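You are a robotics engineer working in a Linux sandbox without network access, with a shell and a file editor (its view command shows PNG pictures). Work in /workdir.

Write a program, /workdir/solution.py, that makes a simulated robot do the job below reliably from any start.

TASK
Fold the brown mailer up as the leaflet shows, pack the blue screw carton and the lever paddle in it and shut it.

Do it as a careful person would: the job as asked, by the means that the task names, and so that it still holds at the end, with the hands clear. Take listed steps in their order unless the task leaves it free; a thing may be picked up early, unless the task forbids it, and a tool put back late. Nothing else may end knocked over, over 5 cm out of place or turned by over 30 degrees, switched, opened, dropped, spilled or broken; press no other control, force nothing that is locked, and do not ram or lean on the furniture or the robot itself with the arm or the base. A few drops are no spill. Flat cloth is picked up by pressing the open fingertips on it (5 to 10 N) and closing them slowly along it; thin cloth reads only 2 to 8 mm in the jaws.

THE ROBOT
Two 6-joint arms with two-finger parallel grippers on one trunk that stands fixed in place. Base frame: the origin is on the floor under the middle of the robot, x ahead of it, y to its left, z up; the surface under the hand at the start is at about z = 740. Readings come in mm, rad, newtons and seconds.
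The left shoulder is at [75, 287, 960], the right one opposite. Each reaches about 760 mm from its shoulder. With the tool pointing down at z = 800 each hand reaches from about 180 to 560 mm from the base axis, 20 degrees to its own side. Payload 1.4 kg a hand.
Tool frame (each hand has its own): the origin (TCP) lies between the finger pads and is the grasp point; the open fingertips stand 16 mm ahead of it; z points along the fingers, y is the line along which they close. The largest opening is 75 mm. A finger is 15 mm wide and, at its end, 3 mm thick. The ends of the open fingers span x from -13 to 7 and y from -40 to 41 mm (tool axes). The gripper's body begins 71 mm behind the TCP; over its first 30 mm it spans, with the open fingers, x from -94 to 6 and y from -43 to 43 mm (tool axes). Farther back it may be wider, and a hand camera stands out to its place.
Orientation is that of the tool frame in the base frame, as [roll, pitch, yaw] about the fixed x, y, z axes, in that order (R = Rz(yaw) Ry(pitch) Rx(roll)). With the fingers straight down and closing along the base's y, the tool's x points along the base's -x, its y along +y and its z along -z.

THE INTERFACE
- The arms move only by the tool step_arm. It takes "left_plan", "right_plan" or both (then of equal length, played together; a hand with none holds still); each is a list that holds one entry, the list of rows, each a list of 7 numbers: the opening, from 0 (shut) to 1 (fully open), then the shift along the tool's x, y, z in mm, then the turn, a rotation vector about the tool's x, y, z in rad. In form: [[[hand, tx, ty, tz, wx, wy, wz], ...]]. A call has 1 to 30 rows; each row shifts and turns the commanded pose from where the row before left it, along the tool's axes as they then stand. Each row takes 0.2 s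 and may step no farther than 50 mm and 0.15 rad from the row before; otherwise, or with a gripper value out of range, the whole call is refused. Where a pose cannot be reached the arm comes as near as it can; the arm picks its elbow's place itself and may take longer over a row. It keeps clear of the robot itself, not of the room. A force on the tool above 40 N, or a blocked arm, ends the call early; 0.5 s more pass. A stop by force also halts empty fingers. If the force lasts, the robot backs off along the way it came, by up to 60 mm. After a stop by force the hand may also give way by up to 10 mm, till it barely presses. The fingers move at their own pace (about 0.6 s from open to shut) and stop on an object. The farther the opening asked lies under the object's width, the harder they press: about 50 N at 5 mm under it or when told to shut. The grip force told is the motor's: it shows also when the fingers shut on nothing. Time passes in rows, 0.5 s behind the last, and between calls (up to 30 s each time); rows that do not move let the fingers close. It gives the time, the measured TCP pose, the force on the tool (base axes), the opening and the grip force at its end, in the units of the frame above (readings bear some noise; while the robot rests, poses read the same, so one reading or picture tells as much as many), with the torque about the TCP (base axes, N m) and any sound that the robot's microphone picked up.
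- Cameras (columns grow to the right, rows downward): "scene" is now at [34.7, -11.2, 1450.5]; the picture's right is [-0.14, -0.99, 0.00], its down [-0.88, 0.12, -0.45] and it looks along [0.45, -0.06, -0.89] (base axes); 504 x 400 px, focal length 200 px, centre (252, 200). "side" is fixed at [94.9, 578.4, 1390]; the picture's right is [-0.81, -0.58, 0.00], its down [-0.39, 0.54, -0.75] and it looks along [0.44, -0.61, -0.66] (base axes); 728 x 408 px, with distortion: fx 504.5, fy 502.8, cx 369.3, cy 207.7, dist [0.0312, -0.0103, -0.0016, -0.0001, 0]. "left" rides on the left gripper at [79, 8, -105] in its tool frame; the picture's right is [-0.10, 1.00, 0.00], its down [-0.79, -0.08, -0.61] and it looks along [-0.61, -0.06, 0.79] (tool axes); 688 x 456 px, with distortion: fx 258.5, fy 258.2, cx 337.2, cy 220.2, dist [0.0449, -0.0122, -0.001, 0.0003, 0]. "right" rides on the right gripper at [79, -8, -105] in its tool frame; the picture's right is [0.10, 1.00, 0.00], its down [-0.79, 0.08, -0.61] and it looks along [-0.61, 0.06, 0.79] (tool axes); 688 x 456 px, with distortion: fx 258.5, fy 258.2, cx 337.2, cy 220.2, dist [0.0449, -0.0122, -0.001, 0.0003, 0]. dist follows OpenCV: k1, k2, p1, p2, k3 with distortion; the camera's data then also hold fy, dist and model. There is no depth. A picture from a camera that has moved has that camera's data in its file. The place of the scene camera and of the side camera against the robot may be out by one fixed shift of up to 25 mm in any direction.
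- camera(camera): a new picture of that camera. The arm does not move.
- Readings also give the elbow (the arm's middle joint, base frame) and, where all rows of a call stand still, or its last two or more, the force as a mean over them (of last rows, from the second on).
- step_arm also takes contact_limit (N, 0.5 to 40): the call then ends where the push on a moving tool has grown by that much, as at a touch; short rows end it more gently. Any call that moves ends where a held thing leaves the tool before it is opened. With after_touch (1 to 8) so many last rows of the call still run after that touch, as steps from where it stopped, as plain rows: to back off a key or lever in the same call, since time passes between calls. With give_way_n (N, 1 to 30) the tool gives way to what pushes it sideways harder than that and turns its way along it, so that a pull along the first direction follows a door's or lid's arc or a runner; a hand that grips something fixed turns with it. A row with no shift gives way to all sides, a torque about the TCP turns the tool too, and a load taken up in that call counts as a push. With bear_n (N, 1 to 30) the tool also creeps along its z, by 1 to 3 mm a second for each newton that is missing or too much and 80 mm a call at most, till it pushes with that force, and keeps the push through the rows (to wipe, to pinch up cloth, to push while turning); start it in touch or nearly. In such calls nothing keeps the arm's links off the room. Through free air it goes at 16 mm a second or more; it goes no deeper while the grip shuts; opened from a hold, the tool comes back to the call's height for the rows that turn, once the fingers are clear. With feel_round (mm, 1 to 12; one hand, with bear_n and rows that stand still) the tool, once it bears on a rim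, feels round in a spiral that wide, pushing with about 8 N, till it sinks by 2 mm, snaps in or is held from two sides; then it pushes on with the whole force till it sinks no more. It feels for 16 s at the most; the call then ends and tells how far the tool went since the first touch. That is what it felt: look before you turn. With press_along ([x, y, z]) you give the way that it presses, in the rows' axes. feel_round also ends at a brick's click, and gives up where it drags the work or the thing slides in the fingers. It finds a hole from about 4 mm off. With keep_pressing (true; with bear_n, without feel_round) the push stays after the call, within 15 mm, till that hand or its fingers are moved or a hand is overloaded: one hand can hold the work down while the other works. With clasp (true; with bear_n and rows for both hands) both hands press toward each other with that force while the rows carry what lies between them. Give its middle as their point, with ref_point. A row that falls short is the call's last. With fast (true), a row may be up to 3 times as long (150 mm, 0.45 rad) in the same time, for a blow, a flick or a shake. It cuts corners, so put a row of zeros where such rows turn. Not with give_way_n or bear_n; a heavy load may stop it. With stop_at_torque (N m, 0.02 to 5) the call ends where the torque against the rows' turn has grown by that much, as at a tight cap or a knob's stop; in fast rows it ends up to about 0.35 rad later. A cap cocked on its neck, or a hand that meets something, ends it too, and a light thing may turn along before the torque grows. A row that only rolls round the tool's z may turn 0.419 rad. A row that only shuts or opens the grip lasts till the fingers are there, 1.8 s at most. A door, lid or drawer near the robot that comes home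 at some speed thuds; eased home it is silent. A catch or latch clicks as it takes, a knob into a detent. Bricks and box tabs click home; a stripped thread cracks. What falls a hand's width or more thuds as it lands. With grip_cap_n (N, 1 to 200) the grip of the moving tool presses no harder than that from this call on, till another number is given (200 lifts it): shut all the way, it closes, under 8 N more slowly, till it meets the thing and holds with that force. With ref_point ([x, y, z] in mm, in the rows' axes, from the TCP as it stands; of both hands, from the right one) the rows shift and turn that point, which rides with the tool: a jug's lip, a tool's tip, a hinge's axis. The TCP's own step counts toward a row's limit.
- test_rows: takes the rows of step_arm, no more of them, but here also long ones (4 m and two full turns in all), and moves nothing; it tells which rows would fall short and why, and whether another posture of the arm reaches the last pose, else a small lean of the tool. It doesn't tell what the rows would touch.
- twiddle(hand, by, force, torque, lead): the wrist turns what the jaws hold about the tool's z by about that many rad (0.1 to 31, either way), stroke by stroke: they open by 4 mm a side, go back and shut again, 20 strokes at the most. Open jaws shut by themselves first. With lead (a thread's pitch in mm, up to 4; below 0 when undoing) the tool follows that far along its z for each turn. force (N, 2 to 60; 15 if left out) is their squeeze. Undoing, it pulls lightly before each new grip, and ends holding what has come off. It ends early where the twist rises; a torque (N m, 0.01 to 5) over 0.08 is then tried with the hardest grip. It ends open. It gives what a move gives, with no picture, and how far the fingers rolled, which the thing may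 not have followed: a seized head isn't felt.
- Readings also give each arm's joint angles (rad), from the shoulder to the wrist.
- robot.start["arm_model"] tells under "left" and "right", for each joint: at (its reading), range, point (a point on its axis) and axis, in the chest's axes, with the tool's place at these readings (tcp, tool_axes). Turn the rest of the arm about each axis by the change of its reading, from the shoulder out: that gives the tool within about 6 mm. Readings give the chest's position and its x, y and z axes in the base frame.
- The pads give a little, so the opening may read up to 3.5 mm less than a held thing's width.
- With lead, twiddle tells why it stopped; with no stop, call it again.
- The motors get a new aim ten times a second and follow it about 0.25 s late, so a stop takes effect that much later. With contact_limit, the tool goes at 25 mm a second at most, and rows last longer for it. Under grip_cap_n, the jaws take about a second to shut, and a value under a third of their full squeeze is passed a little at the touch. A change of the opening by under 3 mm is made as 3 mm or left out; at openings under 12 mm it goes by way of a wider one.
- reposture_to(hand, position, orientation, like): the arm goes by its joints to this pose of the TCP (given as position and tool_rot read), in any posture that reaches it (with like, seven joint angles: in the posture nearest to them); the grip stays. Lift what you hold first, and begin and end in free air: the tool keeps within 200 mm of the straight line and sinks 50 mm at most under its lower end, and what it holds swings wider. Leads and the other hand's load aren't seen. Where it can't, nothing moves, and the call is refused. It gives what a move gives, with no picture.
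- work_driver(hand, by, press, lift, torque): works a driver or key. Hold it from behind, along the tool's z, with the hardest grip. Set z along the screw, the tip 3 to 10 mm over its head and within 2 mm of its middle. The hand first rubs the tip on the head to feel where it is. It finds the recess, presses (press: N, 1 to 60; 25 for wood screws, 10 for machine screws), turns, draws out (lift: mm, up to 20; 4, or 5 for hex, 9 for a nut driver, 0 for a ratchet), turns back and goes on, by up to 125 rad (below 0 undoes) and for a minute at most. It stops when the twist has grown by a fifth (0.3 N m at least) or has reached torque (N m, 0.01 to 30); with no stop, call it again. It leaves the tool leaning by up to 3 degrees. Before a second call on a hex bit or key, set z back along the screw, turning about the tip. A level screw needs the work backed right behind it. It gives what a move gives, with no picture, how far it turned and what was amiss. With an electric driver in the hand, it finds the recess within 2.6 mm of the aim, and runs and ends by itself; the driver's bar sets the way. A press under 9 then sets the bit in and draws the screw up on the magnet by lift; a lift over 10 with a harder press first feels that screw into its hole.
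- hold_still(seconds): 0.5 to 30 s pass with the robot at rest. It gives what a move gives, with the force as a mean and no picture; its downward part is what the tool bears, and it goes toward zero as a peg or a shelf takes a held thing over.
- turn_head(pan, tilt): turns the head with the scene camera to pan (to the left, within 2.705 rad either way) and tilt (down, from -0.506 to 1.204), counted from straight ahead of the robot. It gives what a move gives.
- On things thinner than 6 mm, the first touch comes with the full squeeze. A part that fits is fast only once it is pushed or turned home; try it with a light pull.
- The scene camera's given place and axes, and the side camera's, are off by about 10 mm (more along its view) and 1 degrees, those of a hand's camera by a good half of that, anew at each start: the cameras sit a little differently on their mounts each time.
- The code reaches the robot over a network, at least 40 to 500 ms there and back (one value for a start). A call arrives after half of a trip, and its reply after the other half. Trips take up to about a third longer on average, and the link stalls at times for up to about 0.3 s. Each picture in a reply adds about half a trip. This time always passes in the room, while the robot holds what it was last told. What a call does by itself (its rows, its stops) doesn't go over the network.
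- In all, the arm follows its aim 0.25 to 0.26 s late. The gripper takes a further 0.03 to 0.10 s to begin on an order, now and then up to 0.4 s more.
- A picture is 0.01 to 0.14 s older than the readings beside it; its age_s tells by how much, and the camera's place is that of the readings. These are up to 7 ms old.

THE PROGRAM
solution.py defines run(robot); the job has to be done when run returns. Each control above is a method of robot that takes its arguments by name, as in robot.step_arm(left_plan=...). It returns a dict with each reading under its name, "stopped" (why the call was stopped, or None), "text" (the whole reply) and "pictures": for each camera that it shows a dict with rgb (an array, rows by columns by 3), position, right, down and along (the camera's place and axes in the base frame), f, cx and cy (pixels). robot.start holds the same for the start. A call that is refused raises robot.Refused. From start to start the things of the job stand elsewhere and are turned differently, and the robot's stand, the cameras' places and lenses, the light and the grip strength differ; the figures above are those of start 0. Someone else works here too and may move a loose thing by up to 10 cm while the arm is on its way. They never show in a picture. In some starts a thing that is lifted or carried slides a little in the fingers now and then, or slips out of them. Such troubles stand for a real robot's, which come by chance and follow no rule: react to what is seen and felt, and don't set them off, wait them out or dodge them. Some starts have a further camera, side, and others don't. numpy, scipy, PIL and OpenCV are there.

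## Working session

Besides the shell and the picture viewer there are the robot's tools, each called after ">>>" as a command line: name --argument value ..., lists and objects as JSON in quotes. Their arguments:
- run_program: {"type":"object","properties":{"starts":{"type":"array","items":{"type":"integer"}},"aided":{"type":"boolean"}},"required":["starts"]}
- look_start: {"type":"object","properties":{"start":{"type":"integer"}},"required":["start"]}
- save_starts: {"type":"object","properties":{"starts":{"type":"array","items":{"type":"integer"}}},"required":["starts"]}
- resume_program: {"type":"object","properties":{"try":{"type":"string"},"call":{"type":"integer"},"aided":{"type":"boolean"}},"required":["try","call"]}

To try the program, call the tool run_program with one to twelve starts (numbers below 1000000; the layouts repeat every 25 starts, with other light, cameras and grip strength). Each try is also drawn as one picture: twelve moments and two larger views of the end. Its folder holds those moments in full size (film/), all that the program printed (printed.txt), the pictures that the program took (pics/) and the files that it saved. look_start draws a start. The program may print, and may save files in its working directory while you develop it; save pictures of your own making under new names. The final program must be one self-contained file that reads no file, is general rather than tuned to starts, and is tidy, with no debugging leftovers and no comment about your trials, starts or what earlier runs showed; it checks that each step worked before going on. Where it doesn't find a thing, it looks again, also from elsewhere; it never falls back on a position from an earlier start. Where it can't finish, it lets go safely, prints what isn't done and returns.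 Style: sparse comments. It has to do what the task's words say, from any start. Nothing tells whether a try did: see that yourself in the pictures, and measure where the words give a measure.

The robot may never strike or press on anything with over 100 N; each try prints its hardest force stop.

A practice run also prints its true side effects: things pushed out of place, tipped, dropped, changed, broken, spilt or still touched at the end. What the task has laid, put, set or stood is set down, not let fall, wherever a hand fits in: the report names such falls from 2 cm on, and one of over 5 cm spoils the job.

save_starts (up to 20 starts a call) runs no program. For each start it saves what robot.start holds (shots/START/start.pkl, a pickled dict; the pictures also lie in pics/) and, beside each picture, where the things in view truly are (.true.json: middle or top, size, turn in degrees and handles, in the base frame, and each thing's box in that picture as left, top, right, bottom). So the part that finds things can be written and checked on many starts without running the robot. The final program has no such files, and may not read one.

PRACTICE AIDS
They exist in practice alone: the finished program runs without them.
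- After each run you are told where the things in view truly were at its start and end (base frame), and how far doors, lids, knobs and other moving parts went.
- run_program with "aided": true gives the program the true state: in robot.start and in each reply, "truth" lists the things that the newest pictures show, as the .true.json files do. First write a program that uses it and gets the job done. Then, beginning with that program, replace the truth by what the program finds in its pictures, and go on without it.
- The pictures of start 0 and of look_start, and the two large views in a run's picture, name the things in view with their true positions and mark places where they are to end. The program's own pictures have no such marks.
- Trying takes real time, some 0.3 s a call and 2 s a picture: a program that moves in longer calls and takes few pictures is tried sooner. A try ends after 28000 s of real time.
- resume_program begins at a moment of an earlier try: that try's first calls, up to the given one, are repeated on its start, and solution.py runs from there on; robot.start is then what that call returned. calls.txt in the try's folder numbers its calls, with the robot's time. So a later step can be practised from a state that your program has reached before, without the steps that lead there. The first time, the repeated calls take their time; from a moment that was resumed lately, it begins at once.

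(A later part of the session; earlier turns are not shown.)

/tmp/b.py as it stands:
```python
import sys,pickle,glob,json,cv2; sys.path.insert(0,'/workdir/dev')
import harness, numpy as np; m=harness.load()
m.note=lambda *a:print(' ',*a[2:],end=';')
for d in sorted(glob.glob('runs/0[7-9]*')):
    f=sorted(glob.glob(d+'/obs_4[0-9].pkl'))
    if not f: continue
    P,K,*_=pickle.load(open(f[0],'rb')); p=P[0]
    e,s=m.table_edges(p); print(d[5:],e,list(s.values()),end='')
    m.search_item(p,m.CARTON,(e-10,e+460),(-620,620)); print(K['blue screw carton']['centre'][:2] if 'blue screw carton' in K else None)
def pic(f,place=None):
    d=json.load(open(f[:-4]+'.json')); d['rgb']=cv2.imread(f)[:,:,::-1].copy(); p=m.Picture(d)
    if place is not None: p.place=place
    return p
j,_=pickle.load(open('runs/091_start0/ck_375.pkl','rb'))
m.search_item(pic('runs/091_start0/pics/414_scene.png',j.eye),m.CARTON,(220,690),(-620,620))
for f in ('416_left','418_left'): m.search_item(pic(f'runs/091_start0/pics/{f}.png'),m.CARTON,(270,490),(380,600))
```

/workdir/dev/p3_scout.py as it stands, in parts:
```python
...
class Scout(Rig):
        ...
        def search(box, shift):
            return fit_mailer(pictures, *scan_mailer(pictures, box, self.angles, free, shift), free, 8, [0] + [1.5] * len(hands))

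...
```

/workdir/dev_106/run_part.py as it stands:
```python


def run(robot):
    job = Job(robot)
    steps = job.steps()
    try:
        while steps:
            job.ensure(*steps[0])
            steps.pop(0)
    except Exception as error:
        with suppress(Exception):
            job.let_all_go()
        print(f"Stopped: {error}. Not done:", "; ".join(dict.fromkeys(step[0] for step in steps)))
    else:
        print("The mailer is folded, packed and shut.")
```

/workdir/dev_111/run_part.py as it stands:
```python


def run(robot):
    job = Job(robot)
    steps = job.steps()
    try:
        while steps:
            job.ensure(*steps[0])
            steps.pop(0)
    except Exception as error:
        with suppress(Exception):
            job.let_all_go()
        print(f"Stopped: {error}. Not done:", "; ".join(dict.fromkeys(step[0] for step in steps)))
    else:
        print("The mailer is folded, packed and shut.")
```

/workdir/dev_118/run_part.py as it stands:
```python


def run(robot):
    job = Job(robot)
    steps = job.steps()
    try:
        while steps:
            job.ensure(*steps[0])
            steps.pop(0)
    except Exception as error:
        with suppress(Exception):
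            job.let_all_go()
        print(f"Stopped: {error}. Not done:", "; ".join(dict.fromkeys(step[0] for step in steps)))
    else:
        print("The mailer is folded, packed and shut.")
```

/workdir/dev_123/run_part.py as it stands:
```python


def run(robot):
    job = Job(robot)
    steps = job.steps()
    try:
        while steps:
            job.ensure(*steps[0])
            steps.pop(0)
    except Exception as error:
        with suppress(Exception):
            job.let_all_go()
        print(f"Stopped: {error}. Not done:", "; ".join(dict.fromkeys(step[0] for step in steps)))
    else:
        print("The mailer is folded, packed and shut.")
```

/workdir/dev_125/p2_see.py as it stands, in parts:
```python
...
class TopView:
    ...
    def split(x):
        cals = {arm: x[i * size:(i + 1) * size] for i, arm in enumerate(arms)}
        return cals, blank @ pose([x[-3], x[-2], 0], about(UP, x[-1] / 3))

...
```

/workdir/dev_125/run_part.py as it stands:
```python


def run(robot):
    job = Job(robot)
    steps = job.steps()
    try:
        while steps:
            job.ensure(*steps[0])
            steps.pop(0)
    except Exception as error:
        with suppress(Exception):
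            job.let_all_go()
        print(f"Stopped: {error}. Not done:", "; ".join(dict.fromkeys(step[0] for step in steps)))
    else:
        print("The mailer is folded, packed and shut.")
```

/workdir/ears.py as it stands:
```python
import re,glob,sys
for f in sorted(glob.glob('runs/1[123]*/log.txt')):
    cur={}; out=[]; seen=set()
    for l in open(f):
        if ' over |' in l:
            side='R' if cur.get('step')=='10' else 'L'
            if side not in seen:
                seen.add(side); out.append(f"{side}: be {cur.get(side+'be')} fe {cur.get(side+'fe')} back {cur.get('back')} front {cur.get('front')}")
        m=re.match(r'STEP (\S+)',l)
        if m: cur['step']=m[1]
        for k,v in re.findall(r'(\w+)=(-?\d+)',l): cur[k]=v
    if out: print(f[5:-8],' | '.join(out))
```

```bash
cd /workdir; sed -i "s#runs/1\[123\]\*#runs/1[4-9]*#" ears.py; python ears.py; cat > latch.py <<'E'
import re,glob,sys
for f in sorted(glob.glob(sys.argv[1]+'/log.txt')):
    L=open(f).read(); out=[]
    for st in ('10','11'):
        m=re.search(rf'STEP {st}\n(.*?)(END|$)',L,re.S)
        if m: out.append(sum(len(re.findall('pinched side wall',p.split('FAILED')[0].split('== roll')[0])) for p in m[1].split(' over |')[1:]))
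    print(f[5:-8],out,end='; ')
E
python latch.py 'runs/1[234]*'; echo; python b.py 140_163 10-11 170
```

```text
140_start156 R: be 89 fe 82 back 92 front 92 | L: be 91 fe 83 back 86 front 88
140_start157 R: be 87 fe 84 back 92 front 91 | L: be 89 fe 84 back 87 front 88
140_start158 R: be 90 fe 80 back 92 front 92 | L: be 88 fe 84 back 88 front 88
140_start159 R: be 88 fe 83 back 92 front 92 | L: be 91 fe 83 back 87 front 88
140_start160 R: be 87 fe 82 back 92 front 92 | L: be 90 fe 81 back 88 front 88
140_start161 R: be 87 fe 83 back 92 front 92 | L: be 89 fe 82 back 88 front 88
140_start162 R: be 88 fe 82 back 92 front 91 | L: be 90 fe 84 back 89 front 88
140_start163 R: be 84 fe 83 back 92 front 92 | L: be 90 fe 81 back 89 front 88
140_start164 R: be 87 fe 83 back 92 front 92 | L: be 88 fe 82 back 89 front 88
140_start165 R: be 86 fe 82 back 92 front 92 | L: be 89 fe 85 back 88 front 88
140_start166 R: be 81 fe 83 back 92 front 92 | L: be 91 fe 81 back 89 front 88
140_start167 R: be 88 fe 82 back 92 front 92 | L: be 90 fe 82 back 88 front 88
122_start96 [1]; 123_start104 [3, 1]; 123_start105 [1, 1]; 123_start106 [1, 1]; 123_start107 [1, 1]; 123_start108 [1, 1]; 123_start109 [1, 1]; 123_start110 [3, 2]; 123_start111 [1, 1]; 123_start112 [1, 2]; 123_start113 [1, 1]; 123_start114 [1, 1]; 123_start115 [2, 1]; 126_start137 [1, 0]; 128_start137 [1]; 129_start137 [0]; 130_start137 [1]; 131_start140 [1, 1]; 131_start141 []; 131_start142 []; 131_start143 [2, 1]; 131_start144 [3, 1]; 131_start145 [2, 2]; 131_start146 [1, 2]; 131_start147 [2, 1]; 131_start148 [1, 1]; 131_start149 [2, 1]; 131_start150 [1, 2]; 131_start151 [1, 1]; 132_start141 []; 133_start137 []; 133_start141 [2, 1]; 133_start142 [1, 1]; 133_start149 [1, 1]; 133_start152 [1, 1]; 133_start153 [1, 2]; 133_start154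 [3, 2]; 133_start155 [1, 4]; 134_start155 [0]; 135_start137 []; 136_start137 []; 137_start155 [2, 1]; 138_start150 []; 139_start152 []; 140_start156 [1, 1]; 140_start157 [1, 2]; 140_start158 [5, 1]; 140_start159 [2, 1]; 140_start160 [1, 1]; 140_start161 [1, 1]; 140_start162 [1, 1]; 140_start163 [1, 1]; 140_start164 [2, 1]; 140_start165 [1, 1]; 140_start166 [1, 1]; 140_start167 [1, 1]; 
== roll the right side call 242 t 458.1
#251 obs err [-0.5  1.6] -0.5 moved [-0.2  0.3] 0.0 share 74  | 
plant right [ 5.  -9.6 -4.6]
plant right [-1.9  0.9 -3.1]
squeeze -2.5 69.4
#266 stroke | box 1 -2 0 | Rbe=87 | tip 21 5 18 off -9 5 -1 F -13 7 -27 o54 g0
squeeze -4.2 73.5
#269 stroke | box 1 -2 0 | back=68 Rbe=96 Rfe=89 Rinner=26 Rrim=12 | tip 28 5 23 off -4 5 2 F -14 5 -28 o71 g6
#272 obs err [-0.5  1.5] -0.5 moved [ 0.  -0.2] -0.0 share 75 Rinner:7/6 | Rbe=84 Rfe=83 Rinner=6
#274 obs err [-0.4  1.5] -0.5 moved [0.1 0. ] 0.0 share 74  | 
plant right [ 3.2 -7.4 -2.5]
squeeze -2.5 68.8
#281 stroke | box 0 -2 0 | Rinner=38 Rrim=2 | tip 25 2 20 off -5 2 -0 F -13 5 -27 o67 g13
#284 obs err [-0.5  1.5] -0.5 moved [-0.1 -0. ] 0.0 share 76 Rinner:13/14 | Rinner=14
#288 pinched ear | box 1 -3 0 |  | tip -90 39 39 off -0 -3 -3 F 5 7 -3 o3 g17
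#289 righted | box 3 -10 3 | back=92 Lbe=86 | tip -93 12 30 off -3 -12 1 F -1 -3 -3 o3 g14
#294 obs err [-0.6  1.1] -0.4 moved [ 2.1 -9.4] 3.1 share 74 back:94/92 | 
#297 pinched ear | box 1 -1 0 | Rfe=90 | tip 90 -31 35 off 0 -1 -1 F 1 1 -7 o3 g17
#298 righted | box 2 1 1 | front=92 | tip 91 -25 32 off 1 -1 2 F -5 15 -6 o3 g14
#301 obs err [-0.7  0.9] -0.3 moved [0.9 1.8] 1.1 share 52  | Rfe=83
#305 over | box 2 1 2 | Lbe=84 Rbe=90 Rfe=90 Rinner=56 Router=90 Rrim=23 | tip -20 31 73 off -3 1 3 F -7 10 -6 o52 g0
#306 in | box 2 2 2 | Rinner=109 | tip -20 35 29 off -3 2 4 F -8 8 -12 o49 g0
#307 press 12 3 0 -21 lean -22 | box 2 2 2 | Rinner=108 Rrim=26 | tip -20 34 28 off -0 -0 2 F -13 10 -20 o49 g0
#308 press 18 8 0 -18 lean -19 | box 2 2 2 | Rinner=74 Rrim=63 | tip -21 32 23 off -4 -2 -1 F -14 8 -23 o49 g0
#309 press 20 12 0 -15 lean -15 | box 2 2 2 | Rinner=71 Rrim=68 | tip -20 31 20 off -0 -2 -1 F -20 8 -27 o50 g4
#310 press 20 12 0 -14 lean -14 | box 2 2 2 |  | tip -18 32 19 off 3 -0 1 F -22 9 -30 o50 g6
#313 pinched side wall | box 1 1 0 | back=89 Lbe=80 Rinner=115 Rrim=65 | tip 91 29 25 off 1 -2 -4 F 7 -8 8 o8 g50
#314 press 8 0 0 None lean -0 | box 2 0 0 |  | tip -2 27 17 off 0 -2 -4 F 1 1 -12 o9 g4
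#315 press 16 2 2 None lean -0 | box 2 0 1 | Rinner=106 Rrim=74 | tip 0 26 15 off 2 -1 -0 F 1 1 -24 o9 g5
  [ 316 heard : click, click ]
#316 press 23 5 3 None lean 0 | box 2 0 1 | Rinner=100 Rrim=81 | tip 2 22 9 off 2 -4 -4 F -1 1 -30 o9 g5
#317 press 23 5 3 None lean 0 | box 2 0 1 | Rinner=96 Rrim=85 | tip 1 21 7 off -0 -1 1 F -1 2 -32 o9 g5
#318 ear in | box 2 0 1 | front=88 Lbe=102 Rinner=90 Rrim=90 | tip -80 19 27 off -5 -2 -2 F 14 10 -1 o18 g0
#322 obs err [-2.3  1.5] 0.0 moved [11.4  0.9] 1.3 share 56  | Lbe=90
END 10@595 90 90 90
== roll the left side call 322 t 595.0
#325 pinched side wall | box -1 -1 -0 |  | tip 90 -1 28 off 1 -1 -2 F 1 1 -5 o9 g30
#326 slid | box 2 -1 1 |  | tip 92 -1 28 off 2 -1 -2 F -4 0 -5 o9 g30
#330 obs err [-2.   1.3] -0.9 moved [ 0.1 -0. ] -0.3 share 53  | 
#332 obs err [-1.6  1.3] -1.1 moved [ 0.4 -0. ] -0.2 share 68  | 
plant left [ 4.4  6.4 -3.1]
plant left [ 0.3 -0.7 -1.5]
squeeze -2.5 67.2
#345 stroke | box 2 -1 1 |  | tip 19 -3 16 off -11 -3 -3 F -12 -5 -25 o52 g0
squeeze -4.2 72.5
#348 stroke | box 2 -1 0 | Lfe=88 Linner=26 Lrim=11 | tip 27 -3 21 off -5 -3 0 F -12 -5 -26 o70 g8
#351 obs err [-1.9  1.2] -0.2 moved [-0.3 -0. ] -0.1 share 68 Linner:4/7 | Lfe=81 Linner=7
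#353 obs err [-1.9  1.3] -0.2 moved [0. 0.] 0.0 share 68  | 
plant left [ 5.4  8.2 -2.9]
plant left [ 1.1 -4.2 -3.3]
squeeze -2.5 73.5
#368 stroke | box 2 -1 1 | Lfe=83 Linner=34 Lrim=9 | tip 26 -3 21 off -6 -3 -0 F -14 -8 -26 o70 g10
#371 obs err [-1.9  1.2] -1.2 moved [-0.1 -0.1] -0.1 share 69 Linner:8/12 | Lfe=81 Linner=12
#373 obs err [-1.8  1.2] -0.1 moved [0.2 0. ] 0.1 share 68  | 
plant left [ 5.3  9.2 -2.9]
plant left [ 0.2 -2.  -3.3]
squeeze -2.5 72.5
#387 stroke | box 2 -1 0 | Linner=41 Lrim=6 | tip 26 -3 21 off -5 -3 0 F -15 -9 -27 o68 g8
#390 obs err [-1.7  1.2] -0.2 moved [ 0.1 -0. ] -0.1 share 69 Linner:12/15 | Linner=15
#394 over | box 2 -0 0 | Lfe=90 Linner=42 Louter=90 Lrim=39 | tip -19 -28 69 off -1 2 -1 F -10 -11 -4 o52 g0
#395 in | box 2 -0 0 | Linner=39 Lrim=96 | tip -18 -28 22 off -2 5 -3 F -8 -9 -10 o52 g0
#396 press 12 3 0 -21 lean -22 | box 2 -0 0 | Linner=36 Lrim=99 | tip -18 -29 23 off 0 0 2 F -8 -1 -19 o49 g0
#397 press 18 8 0 -18 lean -19 | box 2 -0 0 | Linner=39 | tip -16 -26 19 off -0 2 1 F -20 -11 -23 o49 g2
#398 press 20 12 0 -15 lean -16 | box 2 -0 0 | Linner=42 | tip -15 -27 19 off -1 -0 4 F -24 -13 -28 o50 g5
#399 press 20 12 0 -14 lean -14 | box 2 -0 0 | Lbe=92 Linner=45 | tip -14 -27 19 off 2 -1 3 F -25 -11 -30 o50 g6
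  [ 400 heard : click, click ]
  [ 400 STOP row 9 (left hand): HELD; the comman forces before [-7.2, 19.9, 28.7] [-0.3, -0.3, 17.3] after [-0.4, -0.7, -0.5] [-0.9, -0.7, 1.5] ]
#406 pinched side wall | box 2 -0 0 | Lbe=90 Linner=99 Lrim=81 | tip -91 30 25 off -0 -1 1 F -3 -2 5 o9 g50
#407 press 23 5 3 None lean -1 | box 2 -0 0 | Linner=91 Lrim=90 | tip -2 -25 12 off 1 5 -9 F -1 -1 -23 o10 g4
#413 obs err [-1.   1.5] -0.4 moved [0.6 1.3] -0.1 share 84 lid:-22/-21 tuck flap:9/21 | Rrim=89
END 11@735 90 90 90 89
```

```bash
cd /workdir; python b.py 140_158 10 170 | sed -n '12,60p'; for r in 131_144 133_154 123_104; do python b.py $r 10 150 | grep -A30 "press 20 12 0 -14" | grep -v "^==" | head -16; done
```

```text
#293 pinched ear | box -0 -0 0 | Rfe=89 | tip 90 -29 37 off 0 2 1 F 2 0 -6 o3 g16
#294 righted | box 1 1 1 | front=92 | tip 90 -21 29 off 0 3 -0 F -5 14 -3 o3 g17
#297 obs err [-0.   0.8] -0.3 moved [0.7 1.4] 0.8 share 52  | Rfe=80
#301 over | box -1 -1 0 | Rfe=90 Rinner=58 Router=90 Rrim=28 | tip -21 33 73 off -4 3 3 F -3 1 6 o52 g0
#302 in | box -1 -1 0 | Rinner=105 | tip -21 36 34 off -5 3 9 F -7 9 -16 o49 g2
#303 press 12 3 0 -21 lean -23 | box -1 -1 0 | Rinner=103 Rrim=32 | tip -23 35 32 off -3 -1 2 F -11 12 -17 o49 g0
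#304 press 18 8 0 -18 lean -20 | box -1 -1 0 | Rinner=82 Rrim=55 | tip -25 32 28 off -5 -3 -1 F -14 7 -20 o49 g1
#305 press 20 12 0 -15 lean -17 | box -1 -1 0 | Rbe=92 Rinner=74 Rrim=66 | tip -26 33 26 off -3 -0 1 F -20 9 -25 o50 g4
#306 press 20 12 0 -14 lean -15 | box -1 -1 0 | Rbe=90 | tip -24 33 25 off 0 -1 2 F -21 10 -28 o50 g5
#309 pinched side wall | box -1 -7 0 | back=82 Lbe=79 Rinner=115 | tip 90 28 26 off -0 -3 -5 F 7 -8 6 o8 g41
#310 press 8 0 0 None lean -2 | box -1 -7 0 |  | tip -4 26 22 off -1 -2 -0 F 1 2 -15 o8 g41
#311 press 16 2 2 None lean -2 | box -1 -7 0 |  | tip -5 25 20 off -1 -1 0 F 0 2 -22 o8 g41
#312 press 23 5 3 None lean -2 | box -1 -7 0 |  | tip -5 21 14 off 0 -4 -3 F -2 6 -27 o8 g41
#314 pinched side wall | box -4 -3 1 | Lbe=77 Rrim=64 | tip 86 33 24 off -4 2 4 F -3 8 5 o8 g55
#315 press 8 0 0 None lean -2 | box -4 -3 1 |  | tip -9 32 22 off -2 -1 2 F -2 9 -15 o9 g5
#316 press 16 2 2 None lean -2 | box -4 -3 1 | Rinner=113 Rrim=67 | tip -10 31 19 off -1 -1 -1 F 2 1 -22 o9 g5
#317 press 23 5 3 None lean -2 | box -4 -3 1 | Rinner=110 Rrim=70 | tip -10 25 12 off -0 -6 -4 F 0 2 -28 o9 g5
#319 pinched side wall | box -5 -3 1 | Rinner=113 Rrim=67 | tip 85 35 23 off -5 4 3 F 4 -5 6 o9 g22
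#320 press 8 0 0 None lean -3 | box -5 -3 1 |  | tip -9 35 22 off -1 0 3 F 1 2 -16 o9 g22
#321 press 16 2 2 None lean -3 | box -4 -3 1 tilt 1 |  | tip -9 33 19 off -0 -2 -0 F 1 1 -24 o9 g22
#322 press 23 5 3 None lean -3 | box -4 -3 1 tilt 1 |  | tip -10 29 16 off -0 -3 -1 F -0 1 -30 o9 g22
#324 pinched side wall | box -4 -3 1 |  | tip 85 34 23 off -5 3 3 F 5 -6 6 o8 g55
#325 press 8 0 0 None lean -3 | box -4 -3 1 |  | tip -9 34 21 off -1 0 2 F 1 1 -16 o9 g6
#326 press 16 2 2 None lean -3 | box -4 -3 1 tilt 1 | Rinner=108 Rrim=72 | tip -10 33 20 off -2 -1 1 F 0 3 -23 o9 g5
#327 press 23 5 3 None lean -3 | box -4 -3 1 tilt 1 | Rinner=103 Rrim=77 | tip -9 28 13 off 2 -5 -5 F -0 2 -28 o9 g5
  [ 328 heard : click, click ]
#329 pinched side wall | box -4 -4 2 | back=88 Rinner=100 Rrim=80 | tip 86 34 22 off -4 3 2 F 3 -4 7 o9 g55
#330 press 23 5 3 None lean -3 | box -3 -4 1 |  | tip -10 29 15 off -2 -5 -3 F 0 2 -28 o9 g6
#331 ear in | box -3 -4 1 | Lbe=113 Rinner=98 Rrim=82 | tip -77 20 23 off -5 -4 -4 F 12 9 -1 o18 g1
#335 obs err [-0.5  0.2] -0.1 moved [ 7.  -4.6] 3.1 share 57  | front=88 Lbe=88 Rinner=96
END 10@624 83 96 90
#304 press 20 12 0 -14 lean -15 | box -2 -0 2 | Rinner=73 | tip -19 34 23 off 1 1 4 F -24 14 -30 o50 g5
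#307 pinched side wall | box -4 -3 2 | back=86 Lbe=88 Rinner=111 | tip 88 31 26 off -2 0 -2 F 9 -8 8 o9 g36
#308 press 8 0 0 None lean -0 | box -3 -3 2 |  | tip -4 29 22 off 1 -2 -0 F -1 4 -17 o9 g37
#309 press 16 2 2 None lean -1 | box -3 -3 2 |  | tip -4 28 20 off -1 -1 1 F -1 5 -25 o9 g36
#310 press 23 5 3 None lean 1 | box -3 -3 2 |  | tip -2 25 15 off 2 -3 -3 F -0 4 -29 o9 g37
  [ 311 STOP row 1 (right hand): the force on the tool passed its limit  forces before [5.6, -3.3, -1.7] [-6.3, -2.6, 27.3] after [0.7, 1.0, -0.4] [-1
#314 pinched side wall | box -4 2 1 | back=82 Lbe=82 | tip 87 36 22 off -3 5 2 F -5 8 -4 o8 g58
#315 press 8 0 0 None lean -0 | box -4 2 1 |  | tip -5 34 18 off 1 -2 -1 F -4 9 -17 o9 g5
#316 press 16 2 2 None lean -0 | box -4 2 1 | Rinner=108 Rrim=72 | tip -4 33 16 off 1 -1 1 F -0 3 -26 o9 g6
#317 press 23 5 3 None lean 0 | box -4 2 1 | Rinner=102 Rrim=78 | tip -1 29 9 off 4 -4 -4 F -2 3 -30 o9 g5
  [ 318 heard : click, click ]
#319 pinched side wall | box -4 1 1 | back=88 Rinner=100 Rrim=81 | tip 86 33 20 off -4 2 -1 F -5 7 -2 o9 g58
#320 press 23 5 3 None lean 0 | box -4 1 1 | Rinner=91 Rrim=90 | tip -5 29 11 off 3 -4 -5 F -5 7 -29 o9 g6
#324 obs err [0.7 0.3] -0.3 moved [4.9 2. ] 0.3 share 55  | front=88 Lbe=73 Lfe=78
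END 10@618 89 90 90
#288 press 20 12 0 -14 lean -15 | box 0 -0 1 |  | tip -23 33 22 off 1 0 3 F -22 11 -28 o50 g5
#291 pinched side wall | box 0 -4 1 | back=89 Rinner=112 Rrim=68 | tip 90 30 25 off -0 -1 -1 F 6 -6 7 o9 g30
#292 press 8 0 0 None lean -1 | box 0 -4 1 |  | tip -3 28 21 off 0 -2 -0 F 0 3 -16 o9 g30
#293 press 16 2 2 None lean -1 | box 0 -4 1 |  | tip -3 27 19 off 0 -1 1 F 0 3 -24 o9 g30
#294 press 23 5 3 None lean -1 | box 0 -4 1 |  | tip -3 25 15 off 1 -2 -2 F -1 4 -28 o9 g30
#296 pinched side wall | box -1 1 -0 | Lbe=79 | tip 88 31 21 off -2 0 1 F -3 8 -5 o9 g32
#297 press 8 0 0 None lean -1 | box -1 0 -0 |  | tip -4 30 17 off 1 -1 -1 F -2 6 -15 o9 g33
#298 press 16 2 2 None lean -1 | box -1 0 -0 |  | tip -4 28 15 off -0 -1 1 F -1 5 -23 o9 g32
#299 press 23 5 3 None lean -1 | box -1 0 -0 |  | tip -3 26 10 off 2 -3 -2 F -1 3 -29 o9 g33
#301 pinched side wall | box -3 0 -0 tilt 1 | back=88 Rinner=109 Rrim=72 | tip 87 32 21 off -3 1 1 F 1 1 10 o8 g52
#302 press 8 0 0 None lean -1 | box -3 0 -0 tilt 1 |  | tip -6 31 16 off -0 -1 -2 F -2 6 -13 o9 g4
  [ 303 heard : click, click ]
#303 press 16 2 2 None lean -1 | box -3 0 -0 tilt 1 | Rinner=100 Rrim=80 | tip -6 30 13 off 0 -1 0 F 1 1 -23 o9 g5
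#304 press 23 5 3 None lean -1 | box -3 0 -0 tilt 1 |  | tip -4 26 7 off 3 -5 -4 F -1 2 -30 o9 g5
#308 obs err [-1.8  0.8] 0.3 moved [4.6 0.2] 1.9 share 59  | Lbe=71 Lfe=77 Rinner=98
END 10@643 82 98 90
#289 press 20 12 0 -14 lean -14 | box -0 -1 0 |  | tip -22 34 21 off 2 1 3 F -21 11 -29 o50 g5
#292 pinched side wall | box -2 -5 0 | back=89 Lbe=89 Rinner=113 | tip 89 30 25 off -1 -1 -1 F 8 -8 7 o9 g24
#293 press 8 0 0 None lean -1 | box -1 -5 0 |  | tip -5 28 21 off -1 -2 -0 F 1 4 -16 o9 g24
#294 press 16 2 2 None lean -1 | box -1 -5 0 |  | tip -5 28 20 off -0 -0 1 F 0 5 -24 o9 g24
#295 press 23 5 3 None lean -0 | box -1 -5 0 |  | tip -4 24 13 off 1 -4 -4 F -1 5 -28 o9 g24
  [ 296 STOP row 2 (right hand): the force on the tool passed its limit  forces before [4.4, -2.0, -1.8] [-6.2, -3.1, 27.5] after [0.1, -0.2, -0.7] [-
#299 pinched side wall | box -0 -3 0 | back=84 Lbe=84 | tip 89 33 22 off -1 2 1 F 0 3 9 o9 g23
#300 press 8 0 0 None lean -1 | box -0 -2 0 |  | tip -4 31 18 off -0 -1 -0 F -3 8 -15 o9 g23
#301 press 16 2 2 None lean -1 | box -1 -2 0 |  | tip -3 30 15 off 1 -1 0 F -2 5 -24 o9 g24
#302 press 23 5 3 None lean -0 | box -1 -2 0 |  | tip -2 25 9 off 2 -5 -4 F -3 5 -29 o9 g24
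#304 pinched side wall | box -1 -3 0 |  | tip 87 33 21 off -3 2 1 F -8 9 -3 o8 g52
#305 press 8 0 0 None lean -1 | box -1 -3 0 | Rinner=111 Rrim=69 | tip -5 31 17 off 1 -2 -1 F -4 6 -16 o9 g5
  [ 306 heard : click, click ]
#306 press 16 2 2 None lean -0 | box -1 -3 0 | back=87 Rinner=100 Rrim=81 | tip -3 30 13 off 2 -1 -1 F -1 1 -23 o9 g5
#307 press 23 5 3 None lean -0 | box -1 -3 0 | Rinner=97 Rrim=83 | tip -4 26 7 off -0 -4 -4 F -1 2 -29 o9 g5
#311 obs err [-1.3  1.5] 0.3 moved [ 5.3 -2.2] 1.4 share 57  | Lbe=76 Lfe=82 Rinner=94 Rrim=85
```

```bash
cd /workdir && ls && wc -l dev/*.py && cat build.py
```

```text
b.py
build.py
built.py
chk.sh
dev
dev_076
dev_078
dev_085
dev_094
dev_098
dev_100
dev_106
dev_111
dev_118
dev_123
dev_125
dry.py
ears.py
ends.py
exp.py
exp_latch.py
full.py
geo.py
l.sh
l2.sh
last.sh
latch.py
lay.py
mres.py
p.py
packed.py
patch_a.py
patch_b.py
patch_c.py
pics
res.sh
runs
shots
side.sh
solution.py
solution_106.py
solution_111.py
solution_118.py
solution_122.py
solution_124.py
solution_125.py
start0
strip.py
summ.py
t1.py
t2.py
t3.py
v
    14 dev/an1.py
    15 dev/an10.py
    18 dev/an11.py
    32 dev/an12.py
    26 dev/an13.py
    13 dev/an14.py
     8 dev/an15.py
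    17 dev/an16.py
    10 dev/an17.py
     9 dev/an2.py
    13 dev/an20.py
    12 dev/an21.py
    18 dev/an22.py
    16 dev/an3.py
    28 dev/an4.py
    21 dev/an5.py
    11 dev/an6.py
    23 dev/an7.py
     9 dev/an8.py
    27 dev/an9.py
    76 dev/base0.py
    16 dev/cam0.py
    42 dev/coll.py
    14 dev/coll0.py
    41 dev/coll1.py
    14 dev/coll2.py
     6 dev/ed.py
    27 dev/expA.py
    55 dev/fit0.py
   120 dev/harness.py
    18 dev/items.py
    17 dev/ov.py
   487 dev/p1_core.py
   327 dev/p2_see.py
   135 dev/p3_scout.py
   172 dev/p4_hands.py
   891 dev/p5_job.py
    38 dev/plan.py
    14 dev/reach.py
    17 dev/reach2.py
    19 dev/reach3.py
    28 dev/reach4.py
    16 dev/reach5.py
    15 dev/run_part.py
    11 dev/sheetv.py
    16 dev/t1.py
    13 dev/views.py
  2985 total
"""build.py [out] : joins the parts into one file without the development lines"""
import re,sys,glob
src=''.join(open(f).read() for f in sorted(glob.glob('/workdir/dev/p[0-9]_*.py'))+['/workdir/dev/run_part.py'])
out=[]
for l in src.split('\n'):
    if re.match(r'\s*(note|dbg|mark|report|shot)\(|\s*if DRY\[0\]:',l): continue
    out.append(l.replace(' or DRY[0]',''))
s='\n'.join(out).replace('except Failed as error:\n                self.let_all_go','except Failed:\n                self.let_all_go')
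s=re.sub(r'\n{4,}','\n\n\n',s)
assert not re.search(r'\b(DRY|dbg|note|shot|report|mark)\b',s)
compile(s,'s','exec'); open(sys.argv[1] if sys.argv[1:] else '/workdir/solution.py','w').write(s); print(len(s.split('\n')),'lines')
```

```bash
cd /workdir && cp -r dev dev_140 && python build.py && cp solution.py solution_140.py && grep -n "def latch" -B45 -A60 dev/p5_job.py
```

```text
1980 lines
311-        if outer < 15 and rim + inner > 36:
312-            fork = Fork(arm, self.hinge(("outer", s)), s)
313-            start = fork(45, 48, 0, 0, 20)
314-            self.travel({arm: raised(start, 50)}, grips={arm: [0]})
315-            self.move({arm: [start, fork(98, 38, 0, 0, 20), fork(112, 16, 0, 0, 20), fork(114, 1, 0, 0, 20)]}, step=9, free=False)
316-            self.bear(arm, 8)
317-            self.release(arm, 85)
318-
319-    def roll_side(self, arm):
320-        """Stands the outer wall up and turns the inner wall over it into the mailer."""
321-        s = -arm.side
322-        self.lay_side(arm)
323-        fork = Fork(arm, self.hinge(("outer", s)), s)
324-        scoop = [(u * self.leverage, z * self.leverage, *rest) for u, z, *rest in SCOOP]
325-        start = fork(*scoop[0][:6])
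326-        self.travel({arm: raised(start, 85)}, grips={arm: [0]})
327-        self.move({arm: start}, step=15, free=False)
328-        half_rolled = {("outer", s): 60, ("rim", s): 45, ("inner", s): 70}
329-        self.angles.update(half_rolled)
330-        self.slack |= set(half_rolled)
331-        self.trace([fork], scoop)
332-        dbg('over', arm, fork.frame)
333-        if apply(inv(fork.frame), arm.tip()[:3, 3])[0] > -5:  # a fingertip on the crease itself only shoves the mailer
334-            self.leverage = min(self.leverage + 0.08, 1.24)
335-            raise Failed("the side flap does not bend over")
336-        self.leverage = Sides.leverage
337-        self.trace([fork], scoop[-1:] + CURL, rest=2)
338-        dbg('in', arm, fork.frame)
339-        for load in RIM_LOADS:
340-            self.press_rim(arm, fork, *load)
341-        return fork
342-
343-    def press_rim(self, arm, fork, weight, inward, tips, lean=None, **options):
344-        """Bears on the side wall's rim with the rail behind the fingers, while the fingertips push or roll outward."""
345-        T, outward = arm.tip(), fork.frame[:3, 0]
346-        R = (T if lean is None else fork(0, 0, lean, 0, 50))[:3, :3]
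347-        T = pose(apply(T, RAIL) - R @ RAIL - 2.5 * UP + 0.2 * (tips - inward) * outward, R)
348-        force = -weight * UP - inward * outward
349-        self.follow({arm: [T]}, push={arm: np.r_[force + tips * outward, np.cross(R @ RAIL, force)]}, rest=2, **options)
350-        dbg(f'press {weight} {inward} {tips} {lean} lean {self.lean_of(arm, fork):.0f}', arm, fork.frame)
351-
352-    def lean_of(self, arm, fork):
353-        u, _, z = fork.frame[:3, :3].T @ arm.tip()[:3, 2]
354-        return np.degrees(np.arctan2(u, -z))
355-
356:    def latch(self, arm, fork):
357-        """The jaws draw the tabs over their slots and slacken, and the rim is pressed down until the tabs click."""
358-        s, clicks = -arm.side, self.clicks
359-        for _ in range(5):
360-            u, _, z = apply(inv(fork.frame), arm.tip()[:3, 3])
361-            wide, lean = max(arm.opening, 26), self.lean_of(arm, fork)
362-            self.trace([fork], [(u - wide / 2, z - wide / 2 * np.sin(np.radians(lean)), lean, wide, 49, 33, 0, -8),
363-                                (u - wide / 2, max(z + 5, 21), 0, wide, 47, 33, 0, 0), (-10, max(z + 3, 19), 0, 14, 46, 31, 0, 0)],
364-                       step=6, grip_cap_n=200)
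365-            self.pinch(arm, 200, "side wall", 4, 20)
366-            for load in LATCH_LOADS:
367-                if self.clicks == clicks:
368-                    self.press_rim(arm, fork, *load, grip_cap_n=2)
369-            if self.clicks > clicks:
370-                self.press_rim(arm, fork, *LATCH_LOADS[-1], grip_cap_n=2)
371-                fixed = {"back": 90, "front": 89, ("back ear", s): 90, ("front ear", s): 90, ("outer", s): 89.6, ("rim", s): 86, ("inner", s): 93}
372-                self.angles.update(fixed)
373-                self.slack -= set(fixed)
374-                return
375-        raise Failed("the tabs do not click home")
376-
377-    def slide(self, arm, place):
378-        """Slides the mailer to this place by the part that the hand holds."""
379-        if moved(self.box, place) > 10:
380-            goal = place @ inv(self.box) @ arm.goal
381-            self.move({arm: [raised(arm.goal, 2), raised(goal, 2), goal]}, step=8, free=False, rest=2)
382-            self.box = place
383-            dbg('slid', arm, None)
384-
385-    def clamp_side(self, arm):
386-        """Takes the finished side wall between the jaws and holds the mailer down by it."""
387-        s = -arm.side
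388-        T = self.at(s * 89.5, 0, 30, 0, 24)
389-        self.travel({arm: [raised(arm.goal, max(0, TABLE + 100 - arm.goal[2, 3])), raised(T, 70)]}, grips={arm: [0.5]}, grip_cap_n=200)
390-        self.move({arm: T}, step=18, free=False)
391-        self.pinch(arm, 25, "side wall", 4, 18)
392-        self.slide(arm, self.square())
393-        self.bear(arm, 16)
394-
395-    def fold_ears(self, arm):
396-        s, holder = -arm.side, self.arm_at(-arm.side)
397-        back, front = ("back ear", s), ("front ear", s)
398-        self.steady(holder)
399-        self.observe({"back": 8, "lid": 8})
400-        if self.angles[back] < 50:
401-            self.fold_ear(arm, s)
402-            self.angles[back] = 70
403-            self.observe({"back": 12, back: 35})
404-        if self.angles[front] < 50:
405-            self.turn_ear(arm, s)
406-            self.angles[front] = 82
407-        self.release(holder, 110)
408-        self.park()
409-        self.observe({"back": 12, "lid": 8, back: 20})
410-        return self.angles[back] > 50
411-
412-    def close_right(self):
413-        arm, holder = self.right, self.left
414-        fresh = ("outer", 1) not in self.angles
415-        if fresh:
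416-            self.steady(holder)
```

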